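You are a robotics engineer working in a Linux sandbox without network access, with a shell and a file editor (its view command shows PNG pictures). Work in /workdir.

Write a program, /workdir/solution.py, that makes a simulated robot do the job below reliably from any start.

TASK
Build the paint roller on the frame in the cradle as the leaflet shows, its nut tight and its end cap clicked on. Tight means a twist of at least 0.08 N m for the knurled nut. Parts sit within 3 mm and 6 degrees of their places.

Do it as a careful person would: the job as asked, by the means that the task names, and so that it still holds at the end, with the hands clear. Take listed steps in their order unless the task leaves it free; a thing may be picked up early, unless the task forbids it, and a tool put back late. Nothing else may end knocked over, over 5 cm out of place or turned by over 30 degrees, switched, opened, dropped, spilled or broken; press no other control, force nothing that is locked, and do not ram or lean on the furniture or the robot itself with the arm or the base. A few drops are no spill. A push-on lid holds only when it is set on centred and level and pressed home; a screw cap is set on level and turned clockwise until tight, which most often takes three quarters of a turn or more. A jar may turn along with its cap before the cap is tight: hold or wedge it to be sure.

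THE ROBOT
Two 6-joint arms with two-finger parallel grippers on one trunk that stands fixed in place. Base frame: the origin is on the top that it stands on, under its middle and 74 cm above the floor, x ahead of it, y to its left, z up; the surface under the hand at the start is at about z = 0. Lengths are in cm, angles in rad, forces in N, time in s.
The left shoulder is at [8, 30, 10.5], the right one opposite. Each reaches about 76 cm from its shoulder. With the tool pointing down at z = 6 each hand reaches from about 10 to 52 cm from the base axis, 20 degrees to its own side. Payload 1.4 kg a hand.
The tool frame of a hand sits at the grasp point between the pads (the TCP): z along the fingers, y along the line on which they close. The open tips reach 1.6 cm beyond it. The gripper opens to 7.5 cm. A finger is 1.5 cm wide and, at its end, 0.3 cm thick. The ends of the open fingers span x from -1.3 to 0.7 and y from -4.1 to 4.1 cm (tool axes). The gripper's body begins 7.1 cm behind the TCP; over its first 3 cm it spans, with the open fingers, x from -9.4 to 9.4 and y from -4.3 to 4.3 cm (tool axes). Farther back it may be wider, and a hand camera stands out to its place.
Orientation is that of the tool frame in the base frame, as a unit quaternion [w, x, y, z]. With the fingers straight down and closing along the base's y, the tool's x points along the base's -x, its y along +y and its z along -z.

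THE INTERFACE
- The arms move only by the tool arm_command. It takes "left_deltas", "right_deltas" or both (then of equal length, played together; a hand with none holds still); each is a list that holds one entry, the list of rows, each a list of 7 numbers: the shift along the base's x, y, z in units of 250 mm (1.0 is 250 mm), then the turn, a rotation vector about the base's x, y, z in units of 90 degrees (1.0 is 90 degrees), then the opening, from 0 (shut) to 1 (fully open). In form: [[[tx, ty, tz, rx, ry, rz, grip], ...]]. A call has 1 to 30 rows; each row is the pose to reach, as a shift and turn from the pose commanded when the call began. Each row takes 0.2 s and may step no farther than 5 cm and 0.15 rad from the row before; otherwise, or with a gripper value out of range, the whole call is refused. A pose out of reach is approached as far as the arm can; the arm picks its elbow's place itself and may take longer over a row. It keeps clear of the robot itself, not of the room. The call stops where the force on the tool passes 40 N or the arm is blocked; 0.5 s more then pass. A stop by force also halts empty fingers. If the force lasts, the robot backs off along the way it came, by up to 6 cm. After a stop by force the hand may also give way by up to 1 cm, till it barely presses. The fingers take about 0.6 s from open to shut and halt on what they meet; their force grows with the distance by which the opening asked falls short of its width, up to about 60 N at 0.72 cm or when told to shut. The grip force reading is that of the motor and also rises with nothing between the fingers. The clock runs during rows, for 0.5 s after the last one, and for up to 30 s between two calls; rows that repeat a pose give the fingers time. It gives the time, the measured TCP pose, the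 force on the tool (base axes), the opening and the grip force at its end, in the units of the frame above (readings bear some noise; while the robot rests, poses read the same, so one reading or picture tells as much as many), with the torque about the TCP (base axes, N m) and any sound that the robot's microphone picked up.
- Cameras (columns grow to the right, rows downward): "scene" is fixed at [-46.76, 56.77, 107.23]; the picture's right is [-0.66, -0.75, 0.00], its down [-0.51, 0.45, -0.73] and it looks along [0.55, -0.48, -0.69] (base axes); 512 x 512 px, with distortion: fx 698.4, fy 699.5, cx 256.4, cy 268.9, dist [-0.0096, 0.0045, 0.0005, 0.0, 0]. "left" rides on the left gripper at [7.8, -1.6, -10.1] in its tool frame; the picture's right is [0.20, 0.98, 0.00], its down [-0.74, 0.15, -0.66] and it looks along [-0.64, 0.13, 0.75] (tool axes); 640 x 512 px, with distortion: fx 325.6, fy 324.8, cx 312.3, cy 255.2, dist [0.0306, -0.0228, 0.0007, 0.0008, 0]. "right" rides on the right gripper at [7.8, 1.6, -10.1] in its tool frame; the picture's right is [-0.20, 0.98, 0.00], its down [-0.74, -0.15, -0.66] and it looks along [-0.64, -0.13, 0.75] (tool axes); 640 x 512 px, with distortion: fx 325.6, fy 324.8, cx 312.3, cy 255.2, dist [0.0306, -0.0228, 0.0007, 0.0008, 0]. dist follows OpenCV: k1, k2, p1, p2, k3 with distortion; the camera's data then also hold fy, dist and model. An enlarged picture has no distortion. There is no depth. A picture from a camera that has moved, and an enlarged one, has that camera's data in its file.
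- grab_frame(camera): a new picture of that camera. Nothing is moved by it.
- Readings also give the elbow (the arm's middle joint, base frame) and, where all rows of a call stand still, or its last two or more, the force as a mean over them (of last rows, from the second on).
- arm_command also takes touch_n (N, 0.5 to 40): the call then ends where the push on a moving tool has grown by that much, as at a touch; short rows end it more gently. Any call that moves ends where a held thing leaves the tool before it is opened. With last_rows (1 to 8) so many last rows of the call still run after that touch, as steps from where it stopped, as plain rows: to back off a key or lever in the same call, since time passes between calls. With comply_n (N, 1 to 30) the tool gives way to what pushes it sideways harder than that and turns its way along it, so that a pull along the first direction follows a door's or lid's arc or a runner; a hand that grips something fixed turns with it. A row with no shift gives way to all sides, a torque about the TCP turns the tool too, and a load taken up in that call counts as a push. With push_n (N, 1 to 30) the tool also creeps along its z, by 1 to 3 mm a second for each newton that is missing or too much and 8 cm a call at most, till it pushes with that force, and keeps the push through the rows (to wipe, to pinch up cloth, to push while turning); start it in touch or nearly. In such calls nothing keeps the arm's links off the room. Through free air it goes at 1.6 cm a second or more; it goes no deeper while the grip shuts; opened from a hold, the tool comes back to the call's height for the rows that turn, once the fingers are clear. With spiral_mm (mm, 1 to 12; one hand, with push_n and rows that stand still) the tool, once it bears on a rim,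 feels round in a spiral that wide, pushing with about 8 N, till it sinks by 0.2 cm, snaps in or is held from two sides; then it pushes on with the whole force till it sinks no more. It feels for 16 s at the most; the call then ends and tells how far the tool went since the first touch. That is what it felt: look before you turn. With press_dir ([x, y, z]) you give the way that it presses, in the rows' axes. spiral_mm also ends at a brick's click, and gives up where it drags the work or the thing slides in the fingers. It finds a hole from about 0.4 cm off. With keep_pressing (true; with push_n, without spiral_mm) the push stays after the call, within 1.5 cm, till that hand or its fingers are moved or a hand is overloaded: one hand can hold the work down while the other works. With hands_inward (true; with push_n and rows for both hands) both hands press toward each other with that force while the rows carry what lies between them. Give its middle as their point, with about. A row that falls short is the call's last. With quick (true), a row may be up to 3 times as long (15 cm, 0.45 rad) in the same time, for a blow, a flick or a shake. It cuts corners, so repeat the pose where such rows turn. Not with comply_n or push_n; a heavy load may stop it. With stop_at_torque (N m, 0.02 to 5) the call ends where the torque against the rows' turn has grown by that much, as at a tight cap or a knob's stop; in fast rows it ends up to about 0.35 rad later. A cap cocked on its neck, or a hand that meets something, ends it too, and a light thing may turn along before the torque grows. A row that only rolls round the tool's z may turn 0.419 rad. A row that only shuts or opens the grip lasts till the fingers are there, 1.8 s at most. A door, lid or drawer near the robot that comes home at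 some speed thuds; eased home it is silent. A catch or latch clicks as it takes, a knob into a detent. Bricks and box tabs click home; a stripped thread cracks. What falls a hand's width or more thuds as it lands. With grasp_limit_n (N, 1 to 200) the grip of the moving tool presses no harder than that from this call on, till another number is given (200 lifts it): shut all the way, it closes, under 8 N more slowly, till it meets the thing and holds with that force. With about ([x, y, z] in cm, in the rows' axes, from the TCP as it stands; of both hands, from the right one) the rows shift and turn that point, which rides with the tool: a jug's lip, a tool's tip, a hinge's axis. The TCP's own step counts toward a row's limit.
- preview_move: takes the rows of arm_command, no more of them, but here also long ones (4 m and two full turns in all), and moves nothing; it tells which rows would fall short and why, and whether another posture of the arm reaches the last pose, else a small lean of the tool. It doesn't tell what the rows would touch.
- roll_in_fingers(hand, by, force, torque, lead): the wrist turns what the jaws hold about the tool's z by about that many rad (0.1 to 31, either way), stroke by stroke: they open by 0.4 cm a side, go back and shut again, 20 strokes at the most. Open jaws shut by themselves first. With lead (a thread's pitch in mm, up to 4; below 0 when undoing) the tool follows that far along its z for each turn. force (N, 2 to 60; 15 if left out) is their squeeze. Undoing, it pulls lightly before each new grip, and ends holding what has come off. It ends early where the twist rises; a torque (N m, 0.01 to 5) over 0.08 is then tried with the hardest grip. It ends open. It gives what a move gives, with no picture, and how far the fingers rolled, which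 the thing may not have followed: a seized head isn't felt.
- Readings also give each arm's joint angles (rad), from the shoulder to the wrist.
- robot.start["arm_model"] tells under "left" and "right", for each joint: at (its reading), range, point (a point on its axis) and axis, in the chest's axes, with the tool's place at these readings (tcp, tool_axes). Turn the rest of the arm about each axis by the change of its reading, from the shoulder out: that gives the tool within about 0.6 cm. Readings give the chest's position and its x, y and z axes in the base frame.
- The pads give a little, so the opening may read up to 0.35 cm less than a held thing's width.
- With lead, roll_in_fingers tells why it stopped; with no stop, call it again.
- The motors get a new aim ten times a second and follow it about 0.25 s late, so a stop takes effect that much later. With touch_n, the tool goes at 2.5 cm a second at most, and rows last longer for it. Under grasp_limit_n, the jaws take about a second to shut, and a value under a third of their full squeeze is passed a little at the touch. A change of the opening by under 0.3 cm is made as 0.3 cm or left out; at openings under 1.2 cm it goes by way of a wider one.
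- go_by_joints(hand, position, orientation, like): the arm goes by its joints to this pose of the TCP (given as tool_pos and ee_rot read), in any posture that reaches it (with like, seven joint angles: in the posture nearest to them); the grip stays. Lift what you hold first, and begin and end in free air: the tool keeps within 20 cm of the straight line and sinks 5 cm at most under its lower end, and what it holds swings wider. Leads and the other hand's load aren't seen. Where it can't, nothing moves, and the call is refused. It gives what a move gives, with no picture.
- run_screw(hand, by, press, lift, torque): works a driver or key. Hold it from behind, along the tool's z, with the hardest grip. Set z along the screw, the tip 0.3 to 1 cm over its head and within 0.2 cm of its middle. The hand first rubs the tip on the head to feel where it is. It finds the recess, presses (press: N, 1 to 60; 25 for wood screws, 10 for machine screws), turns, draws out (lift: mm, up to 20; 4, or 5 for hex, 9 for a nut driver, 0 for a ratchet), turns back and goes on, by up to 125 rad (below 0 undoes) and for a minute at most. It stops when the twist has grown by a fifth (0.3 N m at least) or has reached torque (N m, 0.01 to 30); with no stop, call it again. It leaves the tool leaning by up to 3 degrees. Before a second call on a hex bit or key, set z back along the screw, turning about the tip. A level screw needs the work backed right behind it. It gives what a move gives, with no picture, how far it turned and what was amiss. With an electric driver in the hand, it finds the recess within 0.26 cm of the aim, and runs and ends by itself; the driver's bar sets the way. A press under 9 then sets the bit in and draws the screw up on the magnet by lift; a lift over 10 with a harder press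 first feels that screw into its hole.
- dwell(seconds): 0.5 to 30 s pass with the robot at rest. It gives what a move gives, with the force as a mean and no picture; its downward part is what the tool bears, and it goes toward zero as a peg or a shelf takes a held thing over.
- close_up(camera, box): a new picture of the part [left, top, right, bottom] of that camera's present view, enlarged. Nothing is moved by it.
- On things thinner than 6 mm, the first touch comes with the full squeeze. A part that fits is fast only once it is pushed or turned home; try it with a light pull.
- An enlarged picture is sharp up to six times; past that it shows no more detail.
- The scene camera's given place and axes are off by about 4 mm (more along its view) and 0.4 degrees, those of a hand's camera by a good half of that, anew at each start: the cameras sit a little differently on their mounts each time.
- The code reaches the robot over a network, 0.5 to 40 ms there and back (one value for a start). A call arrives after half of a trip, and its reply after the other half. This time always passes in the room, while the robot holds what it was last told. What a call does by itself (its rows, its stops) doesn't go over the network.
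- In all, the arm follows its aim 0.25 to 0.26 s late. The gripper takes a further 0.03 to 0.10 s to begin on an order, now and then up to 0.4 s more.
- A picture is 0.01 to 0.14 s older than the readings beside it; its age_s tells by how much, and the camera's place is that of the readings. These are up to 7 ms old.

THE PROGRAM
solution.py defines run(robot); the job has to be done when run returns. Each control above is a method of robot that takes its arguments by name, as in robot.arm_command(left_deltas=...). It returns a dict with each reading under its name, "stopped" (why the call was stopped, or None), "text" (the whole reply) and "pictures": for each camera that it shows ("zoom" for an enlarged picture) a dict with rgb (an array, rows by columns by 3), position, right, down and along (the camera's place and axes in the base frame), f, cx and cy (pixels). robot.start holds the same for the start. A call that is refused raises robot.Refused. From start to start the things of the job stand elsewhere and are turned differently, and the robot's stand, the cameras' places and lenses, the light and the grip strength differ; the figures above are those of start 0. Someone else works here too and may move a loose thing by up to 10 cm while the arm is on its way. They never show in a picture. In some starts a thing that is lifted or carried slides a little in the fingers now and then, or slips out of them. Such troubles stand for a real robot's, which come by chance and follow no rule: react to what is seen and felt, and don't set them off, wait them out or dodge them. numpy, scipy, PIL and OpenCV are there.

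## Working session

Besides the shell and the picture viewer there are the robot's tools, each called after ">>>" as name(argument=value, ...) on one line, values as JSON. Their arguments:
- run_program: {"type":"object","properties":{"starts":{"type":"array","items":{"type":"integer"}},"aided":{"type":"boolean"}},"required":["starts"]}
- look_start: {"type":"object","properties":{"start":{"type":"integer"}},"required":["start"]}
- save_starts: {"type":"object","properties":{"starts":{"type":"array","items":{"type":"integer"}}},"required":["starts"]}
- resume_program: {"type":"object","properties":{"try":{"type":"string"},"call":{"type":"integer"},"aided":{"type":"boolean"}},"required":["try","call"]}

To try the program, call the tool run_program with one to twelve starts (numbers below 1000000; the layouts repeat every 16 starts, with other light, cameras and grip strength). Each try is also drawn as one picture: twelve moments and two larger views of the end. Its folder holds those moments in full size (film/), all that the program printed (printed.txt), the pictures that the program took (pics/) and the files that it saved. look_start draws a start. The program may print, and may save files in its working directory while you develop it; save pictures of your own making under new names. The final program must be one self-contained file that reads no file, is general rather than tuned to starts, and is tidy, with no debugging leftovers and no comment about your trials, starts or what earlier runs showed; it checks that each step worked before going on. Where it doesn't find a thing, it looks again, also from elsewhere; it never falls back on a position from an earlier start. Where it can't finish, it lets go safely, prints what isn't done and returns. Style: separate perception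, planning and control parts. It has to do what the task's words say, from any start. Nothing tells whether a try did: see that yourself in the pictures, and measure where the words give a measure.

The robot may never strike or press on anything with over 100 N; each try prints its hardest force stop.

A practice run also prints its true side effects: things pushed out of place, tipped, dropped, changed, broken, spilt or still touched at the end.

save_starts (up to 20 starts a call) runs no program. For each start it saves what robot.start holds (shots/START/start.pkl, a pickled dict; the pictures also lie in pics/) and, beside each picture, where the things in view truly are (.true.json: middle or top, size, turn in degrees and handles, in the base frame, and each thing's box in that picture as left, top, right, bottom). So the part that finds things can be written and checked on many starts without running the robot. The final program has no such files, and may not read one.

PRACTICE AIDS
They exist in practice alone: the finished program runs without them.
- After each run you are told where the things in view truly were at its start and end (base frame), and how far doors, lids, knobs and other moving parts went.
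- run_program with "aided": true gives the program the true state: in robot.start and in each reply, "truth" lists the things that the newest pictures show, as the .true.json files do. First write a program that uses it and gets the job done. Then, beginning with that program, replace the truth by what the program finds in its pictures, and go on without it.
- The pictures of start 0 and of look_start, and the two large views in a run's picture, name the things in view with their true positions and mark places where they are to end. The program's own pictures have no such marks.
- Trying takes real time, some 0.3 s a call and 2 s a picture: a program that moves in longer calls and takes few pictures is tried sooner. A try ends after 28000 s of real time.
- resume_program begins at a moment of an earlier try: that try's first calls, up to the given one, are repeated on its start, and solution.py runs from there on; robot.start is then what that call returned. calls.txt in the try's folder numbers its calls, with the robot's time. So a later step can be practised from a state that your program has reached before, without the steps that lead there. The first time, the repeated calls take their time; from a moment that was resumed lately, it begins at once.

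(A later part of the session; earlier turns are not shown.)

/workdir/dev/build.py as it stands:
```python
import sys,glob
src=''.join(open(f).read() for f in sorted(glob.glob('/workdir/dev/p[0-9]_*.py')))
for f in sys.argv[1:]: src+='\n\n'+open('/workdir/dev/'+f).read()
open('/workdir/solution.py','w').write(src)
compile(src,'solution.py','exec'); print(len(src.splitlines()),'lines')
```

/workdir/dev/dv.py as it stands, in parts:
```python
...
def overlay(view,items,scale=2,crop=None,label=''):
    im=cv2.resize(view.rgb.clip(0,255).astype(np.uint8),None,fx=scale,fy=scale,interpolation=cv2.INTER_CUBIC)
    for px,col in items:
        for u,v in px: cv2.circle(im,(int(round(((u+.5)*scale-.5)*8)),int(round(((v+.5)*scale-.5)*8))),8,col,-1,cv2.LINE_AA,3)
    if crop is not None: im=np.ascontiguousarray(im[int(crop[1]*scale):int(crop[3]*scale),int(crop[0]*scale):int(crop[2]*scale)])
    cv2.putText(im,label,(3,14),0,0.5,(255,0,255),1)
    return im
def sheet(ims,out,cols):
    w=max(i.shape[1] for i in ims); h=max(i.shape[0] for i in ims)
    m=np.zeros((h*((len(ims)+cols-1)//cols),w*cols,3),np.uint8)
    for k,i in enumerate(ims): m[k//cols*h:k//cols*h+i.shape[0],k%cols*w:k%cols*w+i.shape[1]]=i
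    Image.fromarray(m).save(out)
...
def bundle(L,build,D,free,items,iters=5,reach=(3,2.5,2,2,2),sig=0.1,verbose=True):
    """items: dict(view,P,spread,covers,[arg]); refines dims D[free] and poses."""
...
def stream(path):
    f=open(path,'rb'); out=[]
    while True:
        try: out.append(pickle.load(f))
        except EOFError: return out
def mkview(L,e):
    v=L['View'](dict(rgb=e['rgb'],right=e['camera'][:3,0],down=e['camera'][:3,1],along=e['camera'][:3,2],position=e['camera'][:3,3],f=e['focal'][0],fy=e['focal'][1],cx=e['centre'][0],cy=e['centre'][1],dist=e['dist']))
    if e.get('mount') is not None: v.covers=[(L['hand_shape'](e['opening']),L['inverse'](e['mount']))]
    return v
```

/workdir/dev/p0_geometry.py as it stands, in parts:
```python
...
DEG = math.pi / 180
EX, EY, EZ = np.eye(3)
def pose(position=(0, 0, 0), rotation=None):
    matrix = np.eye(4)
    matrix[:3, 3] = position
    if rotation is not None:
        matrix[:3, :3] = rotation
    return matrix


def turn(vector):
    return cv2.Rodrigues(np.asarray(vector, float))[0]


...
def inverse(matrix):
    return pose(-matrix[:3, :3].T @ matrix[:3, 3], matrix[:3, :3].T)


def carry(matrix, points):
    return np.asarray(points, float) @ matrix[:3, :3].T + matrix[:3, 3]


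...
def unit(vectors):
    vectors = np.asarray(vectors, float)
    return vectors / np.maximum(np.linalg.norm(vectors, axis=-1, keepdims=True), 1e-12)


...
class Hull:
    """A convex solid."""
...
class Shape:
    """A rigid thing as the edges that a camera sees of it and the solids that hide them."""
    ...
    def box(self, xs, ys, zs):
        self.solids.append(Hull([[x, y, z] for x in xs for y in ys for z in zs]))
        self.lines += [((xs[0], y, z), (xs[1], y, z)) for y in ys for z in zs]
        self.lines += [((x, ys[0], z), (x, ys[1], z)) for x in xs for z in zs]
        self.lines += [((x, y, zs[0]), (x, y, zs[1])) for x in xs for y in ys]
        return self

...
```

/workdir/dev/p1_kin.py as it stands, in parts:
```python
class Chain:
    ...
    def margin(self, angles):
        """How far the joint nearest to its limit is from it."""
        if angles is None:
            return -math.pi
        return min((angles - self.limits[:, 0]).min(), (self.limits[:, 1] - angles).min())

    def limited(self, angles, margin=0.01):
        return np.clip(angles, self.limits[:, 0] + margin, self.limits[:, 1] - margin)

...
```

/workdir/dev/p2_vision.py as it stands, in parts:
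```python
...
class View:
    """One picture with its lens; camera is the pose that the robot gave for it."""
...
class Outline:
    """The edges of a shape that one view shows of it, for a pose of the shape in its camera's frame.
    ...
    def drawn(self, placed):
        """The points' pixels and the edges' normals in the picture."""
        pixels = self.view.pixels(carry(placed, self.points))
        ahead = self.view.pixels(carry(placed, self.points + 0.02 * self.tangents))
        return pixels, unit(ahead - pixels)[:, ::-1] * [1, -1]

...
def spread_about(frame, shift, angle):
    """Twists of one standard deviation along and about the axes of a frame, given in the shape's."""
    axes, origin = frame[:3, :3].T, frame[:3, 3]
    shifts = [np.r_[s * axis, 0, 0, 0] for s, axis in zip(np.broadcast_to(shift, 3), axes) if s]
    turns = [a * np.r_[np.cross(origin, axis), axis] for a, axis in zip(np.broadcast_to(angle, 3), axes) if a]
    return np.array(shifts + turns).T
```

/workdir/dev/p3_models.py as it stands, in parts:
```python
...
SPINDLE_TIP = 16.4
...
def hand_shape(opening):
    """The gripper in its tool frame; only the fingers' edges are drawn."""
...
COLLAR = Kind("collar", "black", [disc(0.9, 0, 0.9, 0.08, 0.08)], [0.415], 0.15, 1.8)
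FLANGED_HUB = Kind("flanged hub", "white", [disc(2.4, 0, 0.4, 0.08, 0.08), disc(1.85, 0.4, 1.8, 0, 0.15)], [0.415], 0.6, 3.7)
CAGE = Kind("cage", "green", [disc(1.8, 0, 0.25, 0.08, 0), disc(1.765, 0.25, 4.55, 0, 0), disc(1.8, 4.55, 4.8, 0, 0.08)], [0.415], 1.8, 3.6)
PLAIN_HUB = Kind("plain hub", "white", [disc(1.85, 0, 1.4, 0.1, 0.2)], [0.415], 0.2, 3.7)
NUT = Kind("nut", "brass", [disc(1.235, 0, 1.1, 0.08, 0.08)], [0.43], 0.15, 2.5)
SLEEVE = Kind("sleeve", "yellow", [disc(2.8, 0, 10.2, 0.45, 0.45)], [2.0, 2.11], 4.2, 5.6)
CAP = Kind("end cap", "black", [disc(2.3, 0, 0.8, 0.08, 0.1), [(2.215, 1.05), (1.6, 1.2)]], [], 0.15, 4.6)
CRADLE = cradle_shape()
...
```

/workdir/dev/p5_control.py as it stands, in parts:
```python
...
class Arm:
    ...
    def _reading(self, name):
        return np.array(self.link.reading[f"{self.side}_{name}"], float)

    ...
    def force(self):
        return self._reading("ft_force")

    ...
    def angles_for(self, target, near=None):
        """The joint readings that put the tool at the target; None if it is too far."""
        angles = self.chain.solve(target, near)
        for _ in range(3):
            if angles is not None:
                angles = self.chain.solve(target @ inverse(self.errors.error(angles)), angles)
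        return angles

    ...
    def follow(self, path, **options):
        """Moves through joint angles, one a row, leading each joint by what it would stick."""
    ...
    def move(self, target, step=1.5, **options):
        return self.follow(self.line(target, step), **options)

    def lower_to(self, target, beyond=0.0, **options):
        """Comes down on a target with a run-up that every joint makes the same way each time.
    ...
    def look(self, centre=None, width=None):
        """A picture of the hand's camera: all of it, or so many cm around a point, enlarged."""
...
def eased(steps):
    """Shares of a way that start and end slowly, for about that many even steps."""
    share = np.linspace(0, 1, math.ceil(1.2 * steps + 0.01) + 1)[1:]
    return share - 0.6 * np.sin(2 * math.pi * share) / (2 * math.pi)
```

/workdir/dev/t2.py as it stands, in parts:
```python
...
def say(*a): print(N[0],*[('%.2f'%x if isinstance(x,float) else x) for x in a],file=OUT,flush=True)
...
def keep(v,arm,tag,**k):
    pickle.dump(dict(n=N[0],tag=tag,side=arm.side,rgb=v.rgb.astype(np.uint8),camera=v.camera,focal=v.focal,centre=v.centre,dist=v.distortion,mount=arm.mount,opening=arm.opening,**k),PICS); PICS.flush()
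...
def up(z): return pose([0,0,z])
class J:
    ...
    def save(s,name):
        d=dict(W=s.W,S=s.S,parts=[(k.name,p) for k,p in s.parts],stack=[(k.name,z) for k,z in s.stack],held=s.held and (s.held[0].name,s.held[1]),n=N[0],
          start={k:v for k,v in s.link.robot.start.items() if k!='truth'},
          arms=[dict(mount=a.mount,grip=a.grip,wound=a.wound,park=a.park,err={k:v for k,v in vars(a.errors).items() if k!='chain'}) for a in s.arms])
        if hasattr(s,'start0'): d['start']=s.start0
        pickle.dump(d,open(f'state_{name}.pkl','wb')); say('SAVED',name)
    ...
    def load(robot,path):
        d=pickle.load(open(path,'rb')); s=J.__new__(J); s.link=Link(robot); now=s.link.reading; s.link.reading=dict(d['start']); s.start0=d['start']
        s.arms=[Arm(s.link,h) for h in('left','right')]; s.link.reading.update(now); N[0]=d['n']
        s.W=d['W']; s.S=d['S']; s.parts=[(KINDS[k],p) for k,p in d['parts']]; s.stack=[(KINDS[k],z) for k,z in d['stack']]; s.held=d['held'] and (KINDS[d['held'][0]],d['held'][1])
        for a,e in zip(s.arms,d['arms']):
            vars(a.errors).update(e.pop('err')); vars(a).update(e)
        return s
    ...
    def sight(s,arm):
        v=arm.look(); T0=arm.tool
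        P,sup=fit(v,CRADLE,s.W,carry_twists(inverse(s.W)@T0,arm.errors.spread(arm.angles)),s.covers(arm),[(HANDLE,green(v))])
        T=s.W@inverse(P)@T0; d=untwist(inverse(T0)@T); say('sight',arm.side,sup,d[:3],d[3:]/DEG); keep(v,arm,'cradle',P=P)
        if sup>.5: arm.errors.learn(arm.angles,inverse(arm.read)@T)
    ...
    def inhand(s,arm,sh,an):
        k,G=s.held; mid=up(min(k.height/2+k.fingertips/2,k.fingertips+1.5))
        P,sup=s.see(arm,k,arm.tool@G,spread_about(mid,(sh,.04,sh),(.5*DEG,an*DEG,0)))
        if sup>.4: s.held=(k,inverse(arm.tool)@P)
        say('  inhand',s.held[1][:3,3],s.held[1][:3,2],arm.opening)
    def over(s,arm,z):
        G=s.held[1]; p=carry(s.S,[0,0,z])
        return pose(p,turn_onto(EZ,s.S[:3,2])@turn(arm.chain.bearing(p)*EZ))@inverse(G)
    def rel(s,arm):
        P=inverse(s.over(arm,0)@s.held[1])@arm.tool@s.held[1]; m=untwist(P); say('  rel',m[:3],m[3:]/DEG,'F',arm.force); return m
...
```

```bash
cd /workdir; grep -v -e sight -e inhand -e ' go ' -e grasp -e None runs/011_start7/out.txt | cut -c1-120
```

```text
22 see collar 0.84 [0.1  0.02 0.11] [-0.28  0.07  0.  ]
24 see collar 0.87 [-0.07  0.02 -0.05] [-0.3   0.18 -0.  ]
24   at [-0.04  0.16 -0.48] [-0.3  0.1  0.4] [-0.6  0.3  1.2]
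26 see collar 0.87 [ 0.02 -0.03 -0.01] [-0.29  0.24  0.  ]
26   at [ 0.02 -0.06 -0.01] [-0.07  0.25 -0.15] [0.5 0.  1.5]
27 shut 1.68 32.30
29 see collar 0.92 [0.02 0.03 0.1 ] [-0.03  0.25  0.  ]
32 spindle 0.97 [-0.02  0.06 16.41] [-0.2   0.31  0.  ]
33 see collar 0.91 [-0.  0.  0.] [-0.03  0.06 -0.  ]
35   rel [-0.26 -0.14 16.78] [-0.01  0.93 -0.22] F [1.5 2.2 2.3]
37   rel [ 0.03  0.03 16.97] [-0.05 -0.22 -0.19] F [2.3 2.9 1.7]
38 spindle 0.98 [ 0.02  0.04 16.41] [-0.12  0.31 -0.  ]
38   rel [ 0.03  0.08 16.97] [-0.09 -0.15 -0.13] F [2.3 2.9 1.7]
41 see collar 0.90 [ 0. -0. -0.] [ 0.   -0.01  0.  ]
41   rel [-0.05 -0.01 15.76] [-0.15  0.14  0.05] F [1.7 2.1 1.2]
41 down to 9.15 seat 4.00
42   rel [-0.07 -0.07 13.52] [ 0.03 -0.09 -0.28] F [0.8 3.3 1.1]
43   rel [ 0.13  0.18 11.56] [ 0.1  -0.32  0.14] F [0.5 1.1 0.8]
44   rel [-0.12 -0.17  9.02] [ 0.03  0.14 -0.19] F [0.7 1.6 1.5]
45 see collar 0.83 [-0.  0.  0.] [ 0.01 -0.   -0.  ]
49 see collar 0.95 [0.09 0.16 0.29] [ 0.95 -0.01 -0.  ]
49 truth [([25.1, 1.0, 4.4], 1), ([40.1, 10.5, 0.5], 0), ([36.2, 0.9, 9.3], 1)]
49 SAVED 0
54 see flanged hub 0.87 [0.02 0.07 0.18] [0.62 0.42 0.  ]
56 see flanged hub 0.84 [ 0.04 -0.36 -0.04] [ 0.26  0.33 -0.  ]
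56   at [-0.21  0.02 -0.64] [ 0.28 -0.33 -0.09] [0.7 0.4 1.7]
58 see flanged hub 0.85 [-0.02 -0.01  0.01] [ 0.16  0.25 -0.  ]
58   at [0.   0.07 0.02] [ 0.05 -0.29  0.1 ] [0.6 0.4 1. ]
59 shut 3.58 31.50
61 see flanged hub 0.85 [0.03 0.   0.09] [-0.57 -0.06  0.  ]
64 spindle 0.90 [ 0.05 -0.25 16.39] [ 1.43 -0.25 -0.  ]
65 see flanged hub 0.85 [ 0. -0.  0.] [-0.02 -0.04  0.  ]
67   rel [-0.23  0.06 16.8 ] [ 0.04  0.83 -0.86] F [ 1.4 -1.6  2. ]
68 spindle 0.97 [ 0.04 -0.26 16.39] [ 1.45 -0.25 -0.  ]
68   rel [-0.23  0.08 16.8 ] [ 0.03  0.81 -0.83] F [ 1.4 -1.6  2. ]
71 see flanged hub 0.87 [-0. -0.  0.] [ 0.03 -0.07 -0.  ]
71   rel [-0.17 -0.   16.3 ] [-0.01 -0.83 -0.57] F [ 0.8 -1.3  8.2]
75 spindle 0.63 [-0.03 -0.26 16.39] [ 1.37 -0.05 -0.  ]
76 see flanged hub 0.85 [ 0.  0. -0.] [ 0.   -0.01 -0.  ]
78   rel [-0.48  0.05 16.77] [-0.    1.4  -0.53] F [ 1.5 -2.2  1.7]
80   rel [ 0.01 -0.04 16.91] [ 0.03 -0.2  -0.46] F [ 1.9 -2.5  1.4]
81 spindle 0.93 [ 0.04 -0.25 16.4 ] [ 1.33 -0.02 -0.  ]
81   rel [-0.02 -0.1  16.91] [ 0.08 -0.18 -0.55] F [ 1.9 -2.5  1.4]
84 see flanged hub 0.86 [-0.  0.  0.] [ 0.03 -0.04 -0.  ]
84   rel [-0.13 -0.08 16.29] [-0.09 -0.52 -0.44] F [ 0.3 -0.4  9.4]
88 spindle 0.60 [-0.06 -0.27 16.39] [ 1.42 -0.07 -0.  ]
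89 see flanged hub 0.86 [ 0.  0. -0.] [ 0.01 -0.02  0.  ]
91   rel [-0.46  0.06 16.69] [-0.01  1.4  -0.74] F [ 2.7 -2.4  2.1]
93   rel [-0.   -0.02 16.88] [-0.05 -0.2  -0.34] F [ 2.5 -2.6  1. ]
94 spindle 0.95 [ 0.04 -0.25 16.4 ] [ 1.31 -0.01 -0.  ]
94   rel [-0.04 -0.13 16.88] [ 0.06 -0.14 -0.46] F [ 2.5 -2.6  1. ]
97 see flanged hub 0.86 [-0.  0.  0.] [ 0.02  0.01 -0.  ]
97   rel [ 0.05  0.01 15.75] [ 0.11 -0.06 -0.45] F [ 1.4 -2.1  2.2]
97 down to 8.80 seat 4.90
98   rel [-0.09  0.02 13.54] [-0.07  0.23 -0.32] F [ 1.1 -2.6  1.7]
99   rel [-0.07  0.13 11.25] [ 0.11  0.07 -0.03] F [ 0.7 -0.6  1.5]
100   rel [ 0.09 -0.24  8.77] [-0.09 -0.21 -0.31] F [ 1.4 -1.6  0.7]
101 see flanged hub 0.82 [-0.  0. -0.] [0.01 0.02 0.  ]
105 see flanged hub 0.88 [ 0.13 -0.26 -0.  ] [ 1.02 -0.25 -0.  ]
105 truth [([24.9, 0.9, 5.8], 1), ([36.1, 0.9, 9.3], 1)]
105 SAVED 1
111 see cage 0.80 [-0.03 -0.    0.12] [ 0.26 -0.19 -0.  ]
113 see cage 0.64 [-0.03  0.13  0.04] [ 0.01 -0.22 -0.  ]
113   at [ 0.01  0.04 -0.52] [-0.35  0.39  0.07] [ 0.8 -0.2  1.5]
115 see cage 0.65 [ 0.03 -0.03 -0.01] [ 0.03 -0.22 -0.  ]
115   at [-0.07 -0.03 -0.06] [ 0.26  0.2  -0.04] [ 0.4 -0.5  1.6]
116 shut 3.48 33.60
118 see cage 0.67 [0.04 0.01 0.17] [ 0.1   0.01 -0.  ]
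121 spindle 0.94 [ 0.09 -0.16 16.39] [ 0.72 -0.26 -0.  ]
122 see cage 0.69 [-0.  0.  0.] [ 0.   -0.01 -0.  ]
124   rel [-0.19  0.19 16.7 ] [0.58 0.78 0.54] F [1.5 2.2 1.7]
126   rel [-0.12 -0.04 16.95] [ 0.15 -0.06 -0.02] F [2.3 3.7 1.8]
127 spindle 0.74 [-0.03 -0.11 16.39] [ 0.46 -0.34 -0.  ]
127   rel [-0.1  -0.16 16.95] [ 0.35 -0.24 -0.13] F [2.3 3.7 1.8]
130 see cage 0.68 [ 0. -0.  0.] [-0.02 -0.04 -0.  ]
130   rel [ 0.08 -0.03 15.81] [-0.04  0.19 -0.01] F [2.  1.9 1.7]
130 down to 7.35 seat 6.70
131   rel [-0.08  0.07 12.98] [ 0.    0.05 -0.16] F [2.1 2.9 2.2]
132   rel [ 0.01 -0.1  10.21] [ 0.03 -0.38 -0.25] F [0.9 2.6 1.1]
133   rel [-0.01  0.15  7.29] [0.14 0.14 0.12] F [0.  0.1 0.8]
134 see cage 0.70 [-0.   -0.    0.01] [-0.03 -0.09 -0.  ]
138 see cage 0.83 [-0.04  0.09  0.16] [ 1.22  0.12 -0.  ]
138 truth [([24.9, 0.9, 9.0], 1), ([36.1, 1.0, 9.3], 1)]
138 SAVED 2
144 see plain hub 0.86 [ 0.1  -0.07  0.09] [-0.37  0.19 -0.  ]
146 see plain hub 0.83 [-0.16  0.16 -0.03] [-0.47  0.21 -0.  ]
146   at [-0.12 -0.27 -0.72] [ 0.25  0.09 -0.3 ] [0.  0.  0.9]
148 see plain hub 0.84 [ 0.01 -0.03 -0.  ] [-0.48  0.29 -0.  ]
148   at [0.05 0.06 0.05] [-0.19  0.3  -0.11] [0.6 0.4 0.6]
149 shut 3.56 31.80
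151 see plain hub 0.77 [-0.01  0.02  0.07] [-0.04  0.29  0.  ]
154 spindle 0.60 [-0.01 -0.25 16.39] [ 1.28 -0.14  0.  ]
155 see plain hub 0.75 [-0.01 -0.    0.  ] [-0.04  0.08 -0.  ]
157   rel [ 0.35  0.08 16.95] [ 0.27 -1.21  0.23] F [2.2 2.9 1.9]
159   rel [-0.03  0.02 16.96] [ 0.27  0.51 -0.36] F [2.  2.5 1.9]
160 spindle 0.85 [-0.12 -0.17 16.39] [ 0.83 -0.22 -0.  ]
160   rel [-0.05 -0.13 16.96] [ 0.58  0.17 -0.45] F [2.  2.5 1.9]
163 see plain hub 0.77 [-0.  0.  0.] [-0.01  0.03  0.  ]
163   rel [-0.12  0.01 15.8 ] [-0.35 -0.35  0.03] F [2.4 2.3 1.7]
163 down to 11.65 seat 11.50
164   rel [-0.04 -0.12 14.41] [-0.06  0.04 -0.36] F [-0.1  0.8  0.5]
165   rel [ 0.1   0.16 13.14] [0.02 0.09 0.17] F [0.  1.8 1. ]
166   rel [-0.04 -0.01 11.7 ] [-0.03  0.13 -0.2 ] F [0.6 2.9 4.7]
167 see plain hub 0.82 [-0.01  0.    0.01] [ 0.01  0.1  -0.  ]
171 see plain hub 0.82 [-0.06  0.04  0.2 ] [0.79 0.09 0.  ]
171 truth [([24.8, 0.9, 12.1], 1), ([36.1, 1.0, 9.3], 1)]
171 SAVED 3
178 see collar 0.88 [0.04 0.01 0.04] [ 0.18  0.07 -0.  ]
180 see collar 0.85 [-0.13 -0.16 -0.09] [ 0.28  0.1  -0.  ]
180   at [-0.4  -0.14 -0.67] [ 0.34 -0.29  0.5 ] [-0.8 -0.1  0.6]
182 see collar 0.83 [ 0.02 -0.01 -0.01] [ 0.28  0.14 -0.  ]
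182   at [0.04 0.03 0.  ] [ 0.05 -0.06  0.08] [-0.2  0.1  0.5]
183 shut 1.64 32.00
185 see collar 0.94 [-0.02  0.01  0.07] [ 0.14  0.15 -0.  ]
188 spindle 0.92 [-0.13 -0.11 16.4 ] [ 0.59 -0.18 -0.  ]
189 see collar 0.92 [ 0.01  0.   -0.01] [0.05 0.04 0.  ]
191   rel [-0.04 -0.09 17.16] [-0.49 -0.23 -0.87] F [ 1.7 -2.2  2.7]
192 spindle 0.94 [-0.1  -0.12 16.4 ] [ 0.62 -0.14 -0.  ]
192   rel [-0.06 -0.11 17.16] [-0.47 -0.28 -0.89] F [ 1.7 -2.2  2.7]
195 see collar 0.92 [ 0.  0. -0.] [ 0.   -0.01  0.  ]
195   rel [-0.08 -0.01 15.82] [-0.02  0.3  -0.31] F [ 2.1 -1.7  1.6]
195 down to 13.05 seat 12.90
196   rel [-0.13 -0.01 14.94] [ 0.1  -0.18 -0.35] F [ 1.5 -2.1  0.7]
197   rel [ 0.07  0.05 13.99] [-0.22 -0.19  0.12] F [-0.9  0.2  2.6]
198   rel [-0.   -0.06 13.14] [ 0.18  0.13 -0.17] F [ 1.1 -1.9  2.7]
199 see collar 0.71 [-0.02 -0.    0.01] [ 0.01  0.17 -0.  ]
203 see collar 0.65 [-0.11 -0.13  0.45] [ 1.82 -0.11 -0.02]
203 truth [([24.9, 1.0, 4.4], 1), ([24.9, 0.8, 13.3], 1), ([36.1, 1.0, 9.3], 1)]
203 SAVED 4
210 see nut 0.78 [-0.08 -0.19  0.32] [-0.1   0.16  0.  ]
212 see nut 0.84 [ 0.   -0.01 -0.07] [-0.2   0.16 -0.  ]
212   at [-0.03  0.07 -0.67] [ 0.1   0.31 -0.31] [ 0.5 -0.1  0.6]
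214 see nut 0.82 [-0.02  0.02 -0.03] [-0.21  0.11  0.  ]
214   at [-0.01  0.01 -0.  ] [0.13 0.06 0.05] [-0.2 -0.5  1.8]
215 shut 2.32 31.60
217 see nut 0.86 [0.09 0.04 0.06] [-0.07  0.15 -0.  ]
220 spindle 0.85 [ 0.05 -0.19 16.4 ] [1.02 0.19 0.  ]
221 see nut 0.85 [-0.01  0.    0.  ] [-0.01  0.01 -0.  ]
223   rel [-0.18  0.07 16.8 ] [-0.01  0.52 -0.21] F [1.6 1.4 0.9]
224 spindle 0.73 [-0.01 -0.16 16.4 ] [0.83 0.12 0.  ]
224   rel [-0.17 -0.01 16.8 ] [ 0.15  0.39 -0.25] F [1.6 1.4 0.9]
224 SAVED nut
```

```bash
cd /workdir
cat > dev/r.py <<'E'
def tn(j): return [(t['centre'],t['yaw'],t['tilt']) for t in j.link.truth if 'nut' in t['name'] or 'frame' in t['name']]
def arc(arm,T,p,a0,a1,dz=0,step=.1):
    path=[arm.angles]
    for sh in eased(abs(a1-a0)/step):
        path.append(arm.angles_for(up(dz*sh)@pose(p)@pose((0,0,0),turn((a0+(a1-a0)*sh)*EZ))@pose(-p)@T,path[-1]))
    say('   margin',min(arm.chain.margin(q) for q in path)/DEG)
    return [arm.chain.limited(q) for q in path[1:]]
def run(robot):
    j=J.load(robot,'/workdir/runs/011_start7/state_nut.pkl'); arm=j.arms[1]; o=j.arms[0]
    arm.lower_to(j.over(arm,SPINDLE_TIP+.5)); j.sight(arm); j.rel(arm)
    arm.lower_to(j.over(arm,SPINDLE_TIP+.5),1.1); j.sight(arm); j.inhand(arm,.1,1); m=j.rel(arm); say(tn(j))
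    S=carry(j.S,[0,0,16])
    keep(o.look(S,7),o,'x')
    for i in range(3):
        arm.move(up(-.25)@arm.tool); j.sight(arm); m=j.rel(arm); say(tn(j))
        if arm.force[2]>6: break
    keep(o.look(S,7),o,'x'); j.save('set')
    for i in range(3):
        st=arm.follow(arc(arm,arm.tool,S,0,-20*DEG)); j.sight(arm); m=j.rel(arm); say(st,tn(j),arm._reading('moment'))
    keep(o.look(S,7),o,'x')
E
python3 dev/build.py t2.py r.py
```

```text
945 lines
```

>>> resume_program(try="011_start7", call=224, aided=true)

```text
start 7: the program ran to its end; ended at 320 s after 20 calls; force stops 0; side effects: roller nut is still touched; picture: runs/012_start7/film.png
truly, at the start (base frame, cm): spindle collar middle [38.5, -17.6, 0.5], turned -133.0 degrees; spindle collar middle [40.1, 10.5, 0.5], turned -13.0 degrees; flanged roller hub middle [13.8, 5.9, 0.9], turned -9.0 degrees; roller cage middle [19.9, -11.2, 2.4], turned -117.0 degrees; plain roller hub middle [39.6, -10.9, 0.7], turned -58.0 degrees; roller sleeve middle [17.9, 15.9, 5.1], turned 11.0 degrees; knurled nut middle [28.2, -11.7, 0.6], turned -8.0 degrees; roller end cap middle [29.1, -22.4, 0.6], turned 113.0 degrees; folded teal t-shirt middle [33.7, 42.5, 3.1], turned -89.0 degrees; folded teal t-shirt middle [34.0, 42.9, 1.0], turned -91.0 degrees; roller frame middle [36.2, 1.0, 9.3], turned 0.0 degrees; leaflet middle [63.4, 2.4, 13.3], turned -96.0 degrees
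truly, at the end (base frame, cm): spindle collar middle [25.1, 0.9, 13.5], turned -70.0 degrees; flanged roller hub middle [25.0, 1.0, 5.9], turned 12.0 degrees; roller cage middle [25.1, 1.0, 9.2], turned -111.0 degrees; plain roller hub middle [25.1, 0.9, 12.3], turned 0.0 degrees; roller sleeve middle [17.9, 15.9, 5.1], turned 11.0 degrees; knurled nut middle [25.1, 0.9, 15.2], turned -48.0 degrees; roller end cap middle [29.1, -22.4, 0.6], turned 113.0 degrees; roller frame middle [36.3, 1.0, 9.3], turned 0.0 degrees; folded teal t-shirt middle [33.7, 42.5, 3.1], turned -89.0 degrees; folded teal t-shirt middle [34.0, 42.9, 1.0], turned -91.0 degrees; leaflet middle [63.4, 2.4, 13.3], turned -96.0 degrees
```

```bash
cd /workdir; cat runs/012_start7/out.txt | cut -c1-150
```

```text
226 sight right 0.85 [ 0.02  0.02 -0.01] [ 0.06 -0.04 -0.05]
226   rel [-0.    0.01 16.93] [-0.02 -0.   -0.07] F [1.  1.7 1.5]
228 sight right 0.85 [ 0.03 -0.    0.02] [-0.1   0.01 -0.02]
229 see nut 0.87 [-0.01  0.    0.01] [-0.03  0.07 -0.  ]
229   inhand [0.21 0.04 1.79] [-0.28  0.   -0.96] 2.32
229   rel [-0.16  0.03 15.71] [ 0.12  0.18 -0.17] F [2.  1.9 1.6]
229 [([25.0, 0.9, 15.9], 12.0, 1), ([36.2, 1.0, 9.3], 0.0, 1)]
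232 sight right 0.86 [ 0.02  0.06 -0.01] [-0.15 -0.02 -0.09]
232   rel [-0.19  0.03 15.45] [ 0.15  0.21 -0.16] F [1.7 2.8 1.5]
232 [([25.0, 0.9, 15.6], 12.0, 1), ([36.2, 1.0, 9.3], 0.0, 1)]
234 sight right 0.87 [ 0.03 -0.07 -0.01] [ 0.09 -0.05  0.08]
234   rel [-0.16  0.03 15.31] [ 0.17  0.11 -0.15] F [2.9 2.9 0.4]
234 [([25.0, 1.0, 15.5], 12.0, 1), ([36.2, 1.0, 9.3], 0.0, 1)]
236 sight right 0.86 [-0.02 -0.01  0.02] [ 0.1  -0.   -0.01]
236   rel [-0.2   0.06 14.9 ] [ 0.19  0.3  -0.16] F [1.2 2.4 0.4]
236 [([24.9, 0.9, 15.1], 12.0, 0), ([36.2, 1.0, 9.3], 0.0, 1)]
237 SAVED set
237    margin 18.47
239 sight right 0.76 [0.01 0.03 0.03] [ 0.06 -0.1  -0.05]
239   rel [-0.03  0.17 15.01] [ -0.32   0.16 -19.51] F [-0.8 -2.9 -3.4]
239 None [([25.0, 1.0, 15.2], -8.0, 0), ([36.2, 1.0, 9.3], 0.0, 0)] [0.03 0.02 0.01]
239    margin 14.56
241 sight right 0.72 [-0.04 -0.05  0.17] [-0.07 -0.2   0.22]
241   rel [ 0.09  0.09 14.82] [ -0.29  -0.24 -39.54] F [-0.5 -0.9 -0.2]
241 None [([25.0, 1.0, 15.2], -27.0, 0), ([36.3, 1.0, 9.3], 0.0, 0)] [0.02 0.01 0.07]
241    margin 9.62
243 sight right 0.81 [ 0.05 -0.01  0.08] [ 0.16 -0.19  0.07]
243   rel [ 0.12  0.1  14.78] [ -0.83  -0.39 -59.62] F [-1.3 -2.3 -3.4]
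243 None [([25.1, 1.0, 15.2], -48.0, 0), ([36.3, 1.0, 9.3], 0.0, 0)] [0.04 0.04 0.01]
```

```bash
cd /workdir; cat > dev/cmp.py <<'E'
import sys; sys.path.insert(0,'/workdir/dev')
from dv import *
np.set_printoptions(precision=2)
L=load('p0','p1','p2','p3'); globals().update(L)
K={k.name:k for k in L.values() if type(k).__name__=='Kind'}
run=glob.glob(f'/workdir/runs/{sys.argv[1]}*')[0]; c=stream(run+'/calls.pkl'); vs=stream(run+'/views.pkl')
for e in vs:
    if e['tag'] in K:
        p=carry(e['P'],[0,0,K[e['tag']].height/2]); t=min(c[e['n']-1][2]['truth'],key=lambda t:np.linalg.norm(p-t['centre'])+(e['tag'].split()[-1] not in t['name'])*9)
        ray=unit(p-e['camera'][:3,3]); d=p-t['centre']
        print(e['n'],e['tag'][:6],e['side'][0],np.array(t['centre']),d,'along %.2f'%(d@ray),end=' | ' if e['n']%1 else '\n')
E
python3 dev/cmp.py 011
```

```text
22 collar r [ 38.5 -17.6   0.5] [0.1  0.02 0.06] along 0.01
24 collar r [ 38.5 -17.6   0.5] [0.04 0.04 0.01] along 0.03
26 collar r [ 38.5 -17.6   0.5] [ 0.06  0.01 -0.  ] along 0.04
29 collar r [ 38.8 -17.5   4.6] [ 0.12 -0.09  0.12] along -0.06
33 collar r [24.6  1.1 17.9] [-0.04 -0.03  0.27] along -0.21
41 collar r [25.   1.1 15.9] [-0.   -0.11  0.32] along -0.27
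45 collar r [25.1  0.9  9.2] [-0.03 -0.07  0.28] along -0.23
49 collar r [25.1  1.   4.4] [-0.01  0.15  0.34] along -0.26
54 flange l [13.8  5.9  0.9] [0.02 0.06 0.18] along -0.16
56 flange l [13.8  5.9  0.9] [ 0.06 -0.29  0.14] along 0.12
58 flange l [13.8  5.9  0.9] [ 0.03 -0.3   0.15] along 0.12
61 flange l [14.   5.7  5. ] [ 0.07 -0.34  0.21] along 0.13
65 flange l [24.9  1.1 20. ] [ 0.16 -0.14  0.04] along 0.14
71 flange l [24.8  0.9 17.1] [ 0.13 -0.03  0.09] along 0.03
76 flange l [24.9  0.7 20.1] [ 0.33 -0.27 -0.02] along 0.34
84 flange l [24.8  0.8 17.1] [0.11 0.   0.08] along -0.00
89 flange l [24.8  0.9 20.1] [ 0.33 -0.38  0.04] along 0.36
97 flange l [25.   0.7 16.6] [0.08 0.01 0.04] along 0.01
101 flange l [24.9  0.9  9.6] [-0.01 -0.19  0.06] along 0.06
105 flange l [24.9  0.9  5.8] [ 0.23 -0.17 -0.  ] along 0.13
111 cage r [ 19.9 -11.2   2.4] [-0.04 -0.01  0.12] along -0.12
113 cage r [ 19.9 -11.2   2.4] [-0.07  0.13  0.16] along -0.06
115 cage r [ 19.9 -11.2   2.4] [-0.04  0.1   0.15] along -0.06
118 cage r [ 20.1 -11.    6.7] [0.05 0.12 0.15] along 0.01
122 cage r [24.8  0.5 21. ] [0.3  0.08 0.14] along 0.13
130 cage r [24.8  0.8 17.9] [0.23 0.14 0.3 ] along 0.03
134 cage r [24.9  0.9  9.6] [-0.02  0.11  0.1 ] along 0.00
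138 cage r [24.9  0.9  9. ] [0.07 0.14 0.26] along -0.14
144 plain  r [ 39.6 -10.9   0.7] [ 0.1  -0.06  0.09] along 0.00
146 plain  r [ 39.6 -10.9   0.7] [-0.07  0.1   0.05] along -0.09
148 plain  r [ 39.6 -10.9   0.7] [-0.06  0.07  0.05] along -0.08
151 plain  r [ 39.8 -10.9   4.7] [0.   0.14 0.16] along -0.11
155 plain  r [24.8  0.9 19. ] [-0.14 -0.32  0.32] along -0.46
163 plain  r [24.8  0.8 16.2] [ 0.   -0.07  0.3 ] along -0.22
167 plain  r [24.8  0.9 12.1] [ 0.08 -0.05  0.3 ] along -0.18
171 plain  r [24.8  0.9 12.1] [0.14 0.13 0.3 ] along -0.13
178 collar l [40.1 10.5  0.5] [ 0.04  0.01 -0.01] along 0.04
180 collar l [40.1 10.5  0.5] [-0.09 -0.16 -0.1 ] along -0.01
182 collar l [40.1 10.5  0.5] [-0.07 -0.17 -0.11] along -0.00
185 collar l [40.3 10.5  4.5] [-0.09 -0.03  0.06] along -0.11
189 collar l [24.8  0.8 18. ] [0.06 0.05 0.11] along -0.07
195 collar l [24.8  0.9 16. ] [0.05 0.04 0.27] along -0.17
199 collar l [24.9  0.8 13.3] [-0.05  0.09  0.3 ] along -0.28
203 collar l [24.9  0.8 13.3] [-0.01  0.05  0.5 ] along -0.42
210 nut r [ 28.2 -11.7   0.6] [-0.08 -0.19  0.27] along -0.31
212 nut r [ 28.2 -11.7   0.6] [-0.08 -0.2   0.19] along -0.25
214 nut r [ 28.2 -11.7   0.6] [-0.1  -0.18  0.16] along -0.24
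217 nut r [ 28.5 -11.4   4.7] [-0.04 -0.21  0.17] along -0.22
221 nut r [24.7  0.9 18.4] [ 0.05 -0.13  0.39] along -0.30
```

```bash
cd /workdir; cat > dev/c2.py <<'E'
import sys; sys.path.insert(0,'/workdir/dev')
from dv import *
L=load('p0','p1','p2','p3'); globals().update(L)
NAMES={'spindle collar':COLLAR,'flanged roller hub':FLANGED_HUB,'roller cage':CAGE,'plain roller hub':PLAIN_HUB,'knurled nut':NUT,'roller sleeve':SLEEVE,'roller end cap':CAP}
D=dict(px0=-2.95,px1=24.02,py=2.976,pz=1.19,rx0=-1.18,ry=1.583,sy=0.348,rz=2.985,cx0=3.607,cx1=7.779,cz=7.017,ox0=19.49,ox1=21.46,oy=2.171,oz=8.156,ey=1.351,ez=9.855,tx0=23.035,tx1=24.02,tz=9.858,ty=2.165,y0=0.,z0=0.)
def build(D,arg):
    g=type('G',(),D); s=Shape(); Y=lambda a,b:(a+g.y0,b+g.y0)
    s.box((g.px0,g.px1),Y(-g.py,g.py),(g.z0,g.pz))
    for k in (-1,1):
        s.box((g.rx0,g.cx0),Y(k*g.sy,k*g.ry),(g.pz,g.rz)); s.box((g.cx0,g.cx1),Y(k*g.sy,k*g.ry),(g.pz,g.cz))
        s.box((g.cx1,g.ox0),Y(k*g.sy,k*g.ry),(g.pz,g.rz)); s.box((g.ox0,g.ox1),Y(k*g.ey,k*g.oy),(g.oz,g.ez))
    s.box((g.ox0,g.ox1),Y(-g.oy,g.oy),(g.pz,g.oz)); s.box((g.tx0,g.tx1),Y(-g.ty,g.ty),(g.pz,g.tz))
    s.solids+=CRADLE.solids[-3:]
    for name,x,y in arg:
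        k=NAMES[name].shape; T=pose([x,y,0]); key=(name,x,y)
        if key not in HC: HC[key]=[Hull(carry(T,h.corners)) for h in k.solids]
        s.solids+=HC[key]; s.cones+=[(T@f,a,b) for f,a,b in k.cones]; s.circles+=[(T@f,a,b) for f,a,b in k.circles]
    return s
HC={}
def arg(truth): return tuple((t['name'],round(t['centre'][0]-25,2),round(t['centre'][1]-1,2)) for t in truth if t['name'] in NAMES and t['tilt']==0 and abs(t['foot_top_z'][0])<.06)
W=pose([25,1,0]); items=[]
res={(a,b):P for a,b,P,s in pickle.load(open('/tmp/res.pkl','rb'))}
for st in (1,7,14):
    log=pickle.load(open(f'/workdir/runs/004_start{st}/log.pkl','rb')); A=arg(log[0]['truth'] or log[1]['truth'])
    for i,e in enumerate(log):
        if (st,i) in res and not e['box']:
            v=View(e['pic']); q=e['read'][e['cam']+'_ee_rot']; T=pose(e['read'][e['cam']+'_tool_pos'],Rotation.from_quat(np.roll(q,-1)).as_matrix())
            v.covers=[(hand_shape(7.5),inverse(v.camera)@T)]
            items.append(dict(view=v,P=res[st,i],arg=A,tag=(st,i),T=T))
c=stream('runs/011_start7/calls.pkl'); last=None
for e in stream('runs/011_start7/views.pkl'):
    if e['tag']=='cradle' and (last is None or np.linalg.norm(e['camera'][:3,3]-last)>2.5):
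        last=e['camera'][:3,3]; v=mkview(L,e); tr=c[e['n']-1][2]['truth']
        cov=[(NAMES[t['name']].shape,inverse(v.camera)@pose([*t['centre'][:2],t['foot_top_z'][0]])) for t in tr if t['name'] in NAMES and t['foot_top_z'][0]>1]
        items.append(dict(view=v,P=inverse(v.camera)@e['P'],arg=arg(tr),covers=cov,tag=(11,e['n']),T=e['camera']@inverse(e['mount'])))
print(len(items))
for e in items: e['spread']=spread_about(inverse(W)@e['T'],1.,3*DEG); e['P0']=e['P']
D=bundle(L,build,D,list(D),items,iters=7,reach=(3,3,2.5,2.5,2,2,2))
for e in items: print(e['tag'],inverse(e['P'])[:3,3]-inverse(e['P0'])[:3,3],end=' ; ')
pickle.dump((D,[(e['tag'],e['P']) for e in items]),open('/tmp/res3.pkl','wb'))
sheet([overlay(e['view'],[(Outline(e['view'],build(D,e['arg']),e['P'],e.get('covers',())).drawn(e['P'])[0],(0,255,255))],2.5,(100,0,640,330))[::-1,::-1] for e in (items[2],items[-3])],'/tmp/a.png',2)
E
time python3 dev/c2.py
```

```text
87
0 rms 0.498 step 0.057
1 rms 0.458 step 0.03
2 rms 0.388 step 0.008
3 rms 0.38 step 0.007
4 rms 0.325 step 0.007
5 rms 0.322 step 0.006
6 rms 0.321 step 0.005
px0=-3.005(4), px1=24.105(16), py=2.981(1), pz=1.191(4), rx0=-1.211(4), ry=1.581(1), sy=0.344(1), rz=2.978(4), cx0=3.599(3), cx1=7.771(4), cz=6.991(5), ox0=19.531(6), ox1=21.499(8), oy=2.178(1), oz=8.154(7), ey=1.356(3), ez=9.856(6), tx0=23.088(8), tx1=24.077(9), tz=9.870(6), ty=2.172(2), y0=-0.009(2), z0=0.035(6)
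(1, 3) [-0.095 -0.181 -0.096] ; (1, 4) [ 0.045 -0.131 -0.181] ; (1, 5) [ 0.092 -0.082 -0.139] ; (1, 6) [-0.149 -0.106 -0.05 ] ; (1, 7) [ 0.206 -0.221 -0.179] ; (1, 8) [ 0.305 -0.172 -0.093] ; (1, 9) [ 0.174 -0.215  0.119] ; (1, 10) [ 0.027  0.013 -0.112] ; (1, 11) [ 0.022 -0.146 -0.245] ; (1, 13) [ 0.018 -0.193 -0.231] ; (1, 20) [-0.199  0.017 -0.346] ; (1, 21) [ 0.066  0.083 -0.125] ; (1, 23) [-0.093 -0.062 -0.153] ; (1, 24) [ 0.151 -0.041 -0.234] ; (1, 25) [ 0.267 -0.02  -0.122] ; (1, 26) [ 0.195  0.137 -0.149] ; (1, 27) [ 0.045 -0.029 -0.103] ; (1, 28) [ 0.1    0.119 -0.096] ; (1, 29) [ 0.129  0.033 -0.051] ; (1, 31) [ 0.101  0.07  -0.12 ] ; (7, 3) [ 0.153 -0.229  0.319] ; (7, 4) [ 0.046 -0.114 -0.199] ; (7, 5) [ 0.131 -0.07  -0.156] ; (7, 6) [-0.147 -0.182 -0.123] ; (7, 7) [-0.009 -0.099 -0.093] ; (7, 8) [ 0.352 -0.01   0.154] ; (7, 9) [ 0.196 -0.229  0.171] ; (7, 10) [ 0.048 -0.088 -0.125] ; (7, 11) [ 0.079 -0.056 -0.037] ; (7, 13) [ 0.05  -0.171 -0.221] ; (7, 20) [-0.306  0.259 -0.396] ; (7, 21) [ 0.048  0.087 -0.106] ; (7, 23) [-0.128  0.132 -0.137] ; (7, 24) [0.166 0.103 0.09 ] ; (7, 25) [ 0.146  0.021 -0.1  ] ; (7, 26) [ 0.213  0.075 -0.093] ; (7, 27) [-0.013 -0.025 -0.081] ; (7, 28) [ 0.055  0.142 -0.228] ; (7, 29) [ 0.08   0.038 -0.073] ; (7, 31) [ 0.069  0.08  -0.076] ; (14, 3) [ 0.023 -0.047  0.032] ; (14, 4) [-0.037 -0.151 -0.33 ] ; (14, 5) [ 0.064 -0.008 -0.269] ; (14, 6) [-0.139 -0.051 -0.085] ; (14, 7) [ 0.055 -0.251 -0.361] ; (14, 8) [ 0.268 -0.028 -0.137] ; (14, 9) [ 0.202 -0.233  0.18 ] ; (14, 10) [ 0.078  0.058 -0.136] ; (14, 11) [-0.009 -0.156 -0.304] ; (14, 13) [ 0.003 -0.147 -0.292] ; (14, 20) [-0.171  0.066 -0.201] ; (14, 21) [ 0.028  0.067 -0.132] ; (14, 23) [-0.081 -0.142 -0.083] ; (14, 24) [ 0.211 -0.051 -0.179] ; (14, 25) [ 0.01   0.074 -0.191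] ; (14, 26) [ 0.185  0.088 -0.156] ; (14, 27) [ 0.037 -0.063 -0.11 ] ; (14, 28) [ 0.116  0.028 -0.081] ; (14, 29) [ 0.051  0.058 -0.086] ; (14, 31) [ 0.065  0.069 -0.126] ; (11, 2) [-0.041  0.037  0.128] ; (11, 4) [-0.024  0.063  0.052] ; (11, 6) [-0.075  0.027  0.077] ; (11, 8) [-0.006  0.092  0.148] ; (11, 10) [-0.177 -0.002 -0.288] ; (11, 12) [-0.114 -0.14  -0.069] ; (11, 14) [-0.171 -0.07  -0.24 ] ; (11, 16) [-0.151 -0.045 -0.206] ; (11, 21) [-0.222 -0.018 -0.115] ; (11, 31) [-0.083 -0.058 -0.04 ] ; (11, 53) [-0.063 -0.014 -0.003] ; (11, 63) [-0.145 -0.    -0.008] ; (11, 70) [-0.119  0.003  0.002] ; (11, 74) [-0.149 -0.039 -0.028] ; (11, 83) [-0.115  0.012  0.006] ; (11, 87) [-0.168 -0.    -0.05 ] ; (11, 96) [-0.139  0.021 -0.052] ; (11, 110) [ 0.007 -0.024 -0.051] ; (11, 120) [-0.082 -0.095 -0.063] ; (11, 129) [-0.092 -0.086 -0.089] ; (11, 143) [-0.037 -0.018 -0.097] ; (11, 153) [-0.121 -0.05  -0.06 ] ; (11, 162) [-0.116 -0.029 -0.089] ; (11, 177) [-0.024 -0.019 -0.036] ; (11, 187) [-0.128 -0.032 -0.178] ; (11, 209) [-0.088  0.096 -0.001] ; (11, 219) [-0.11  -0.077 -0.072] ; 
real	1m43.184s
user	2m38.731s
sys	0m1.160s
```

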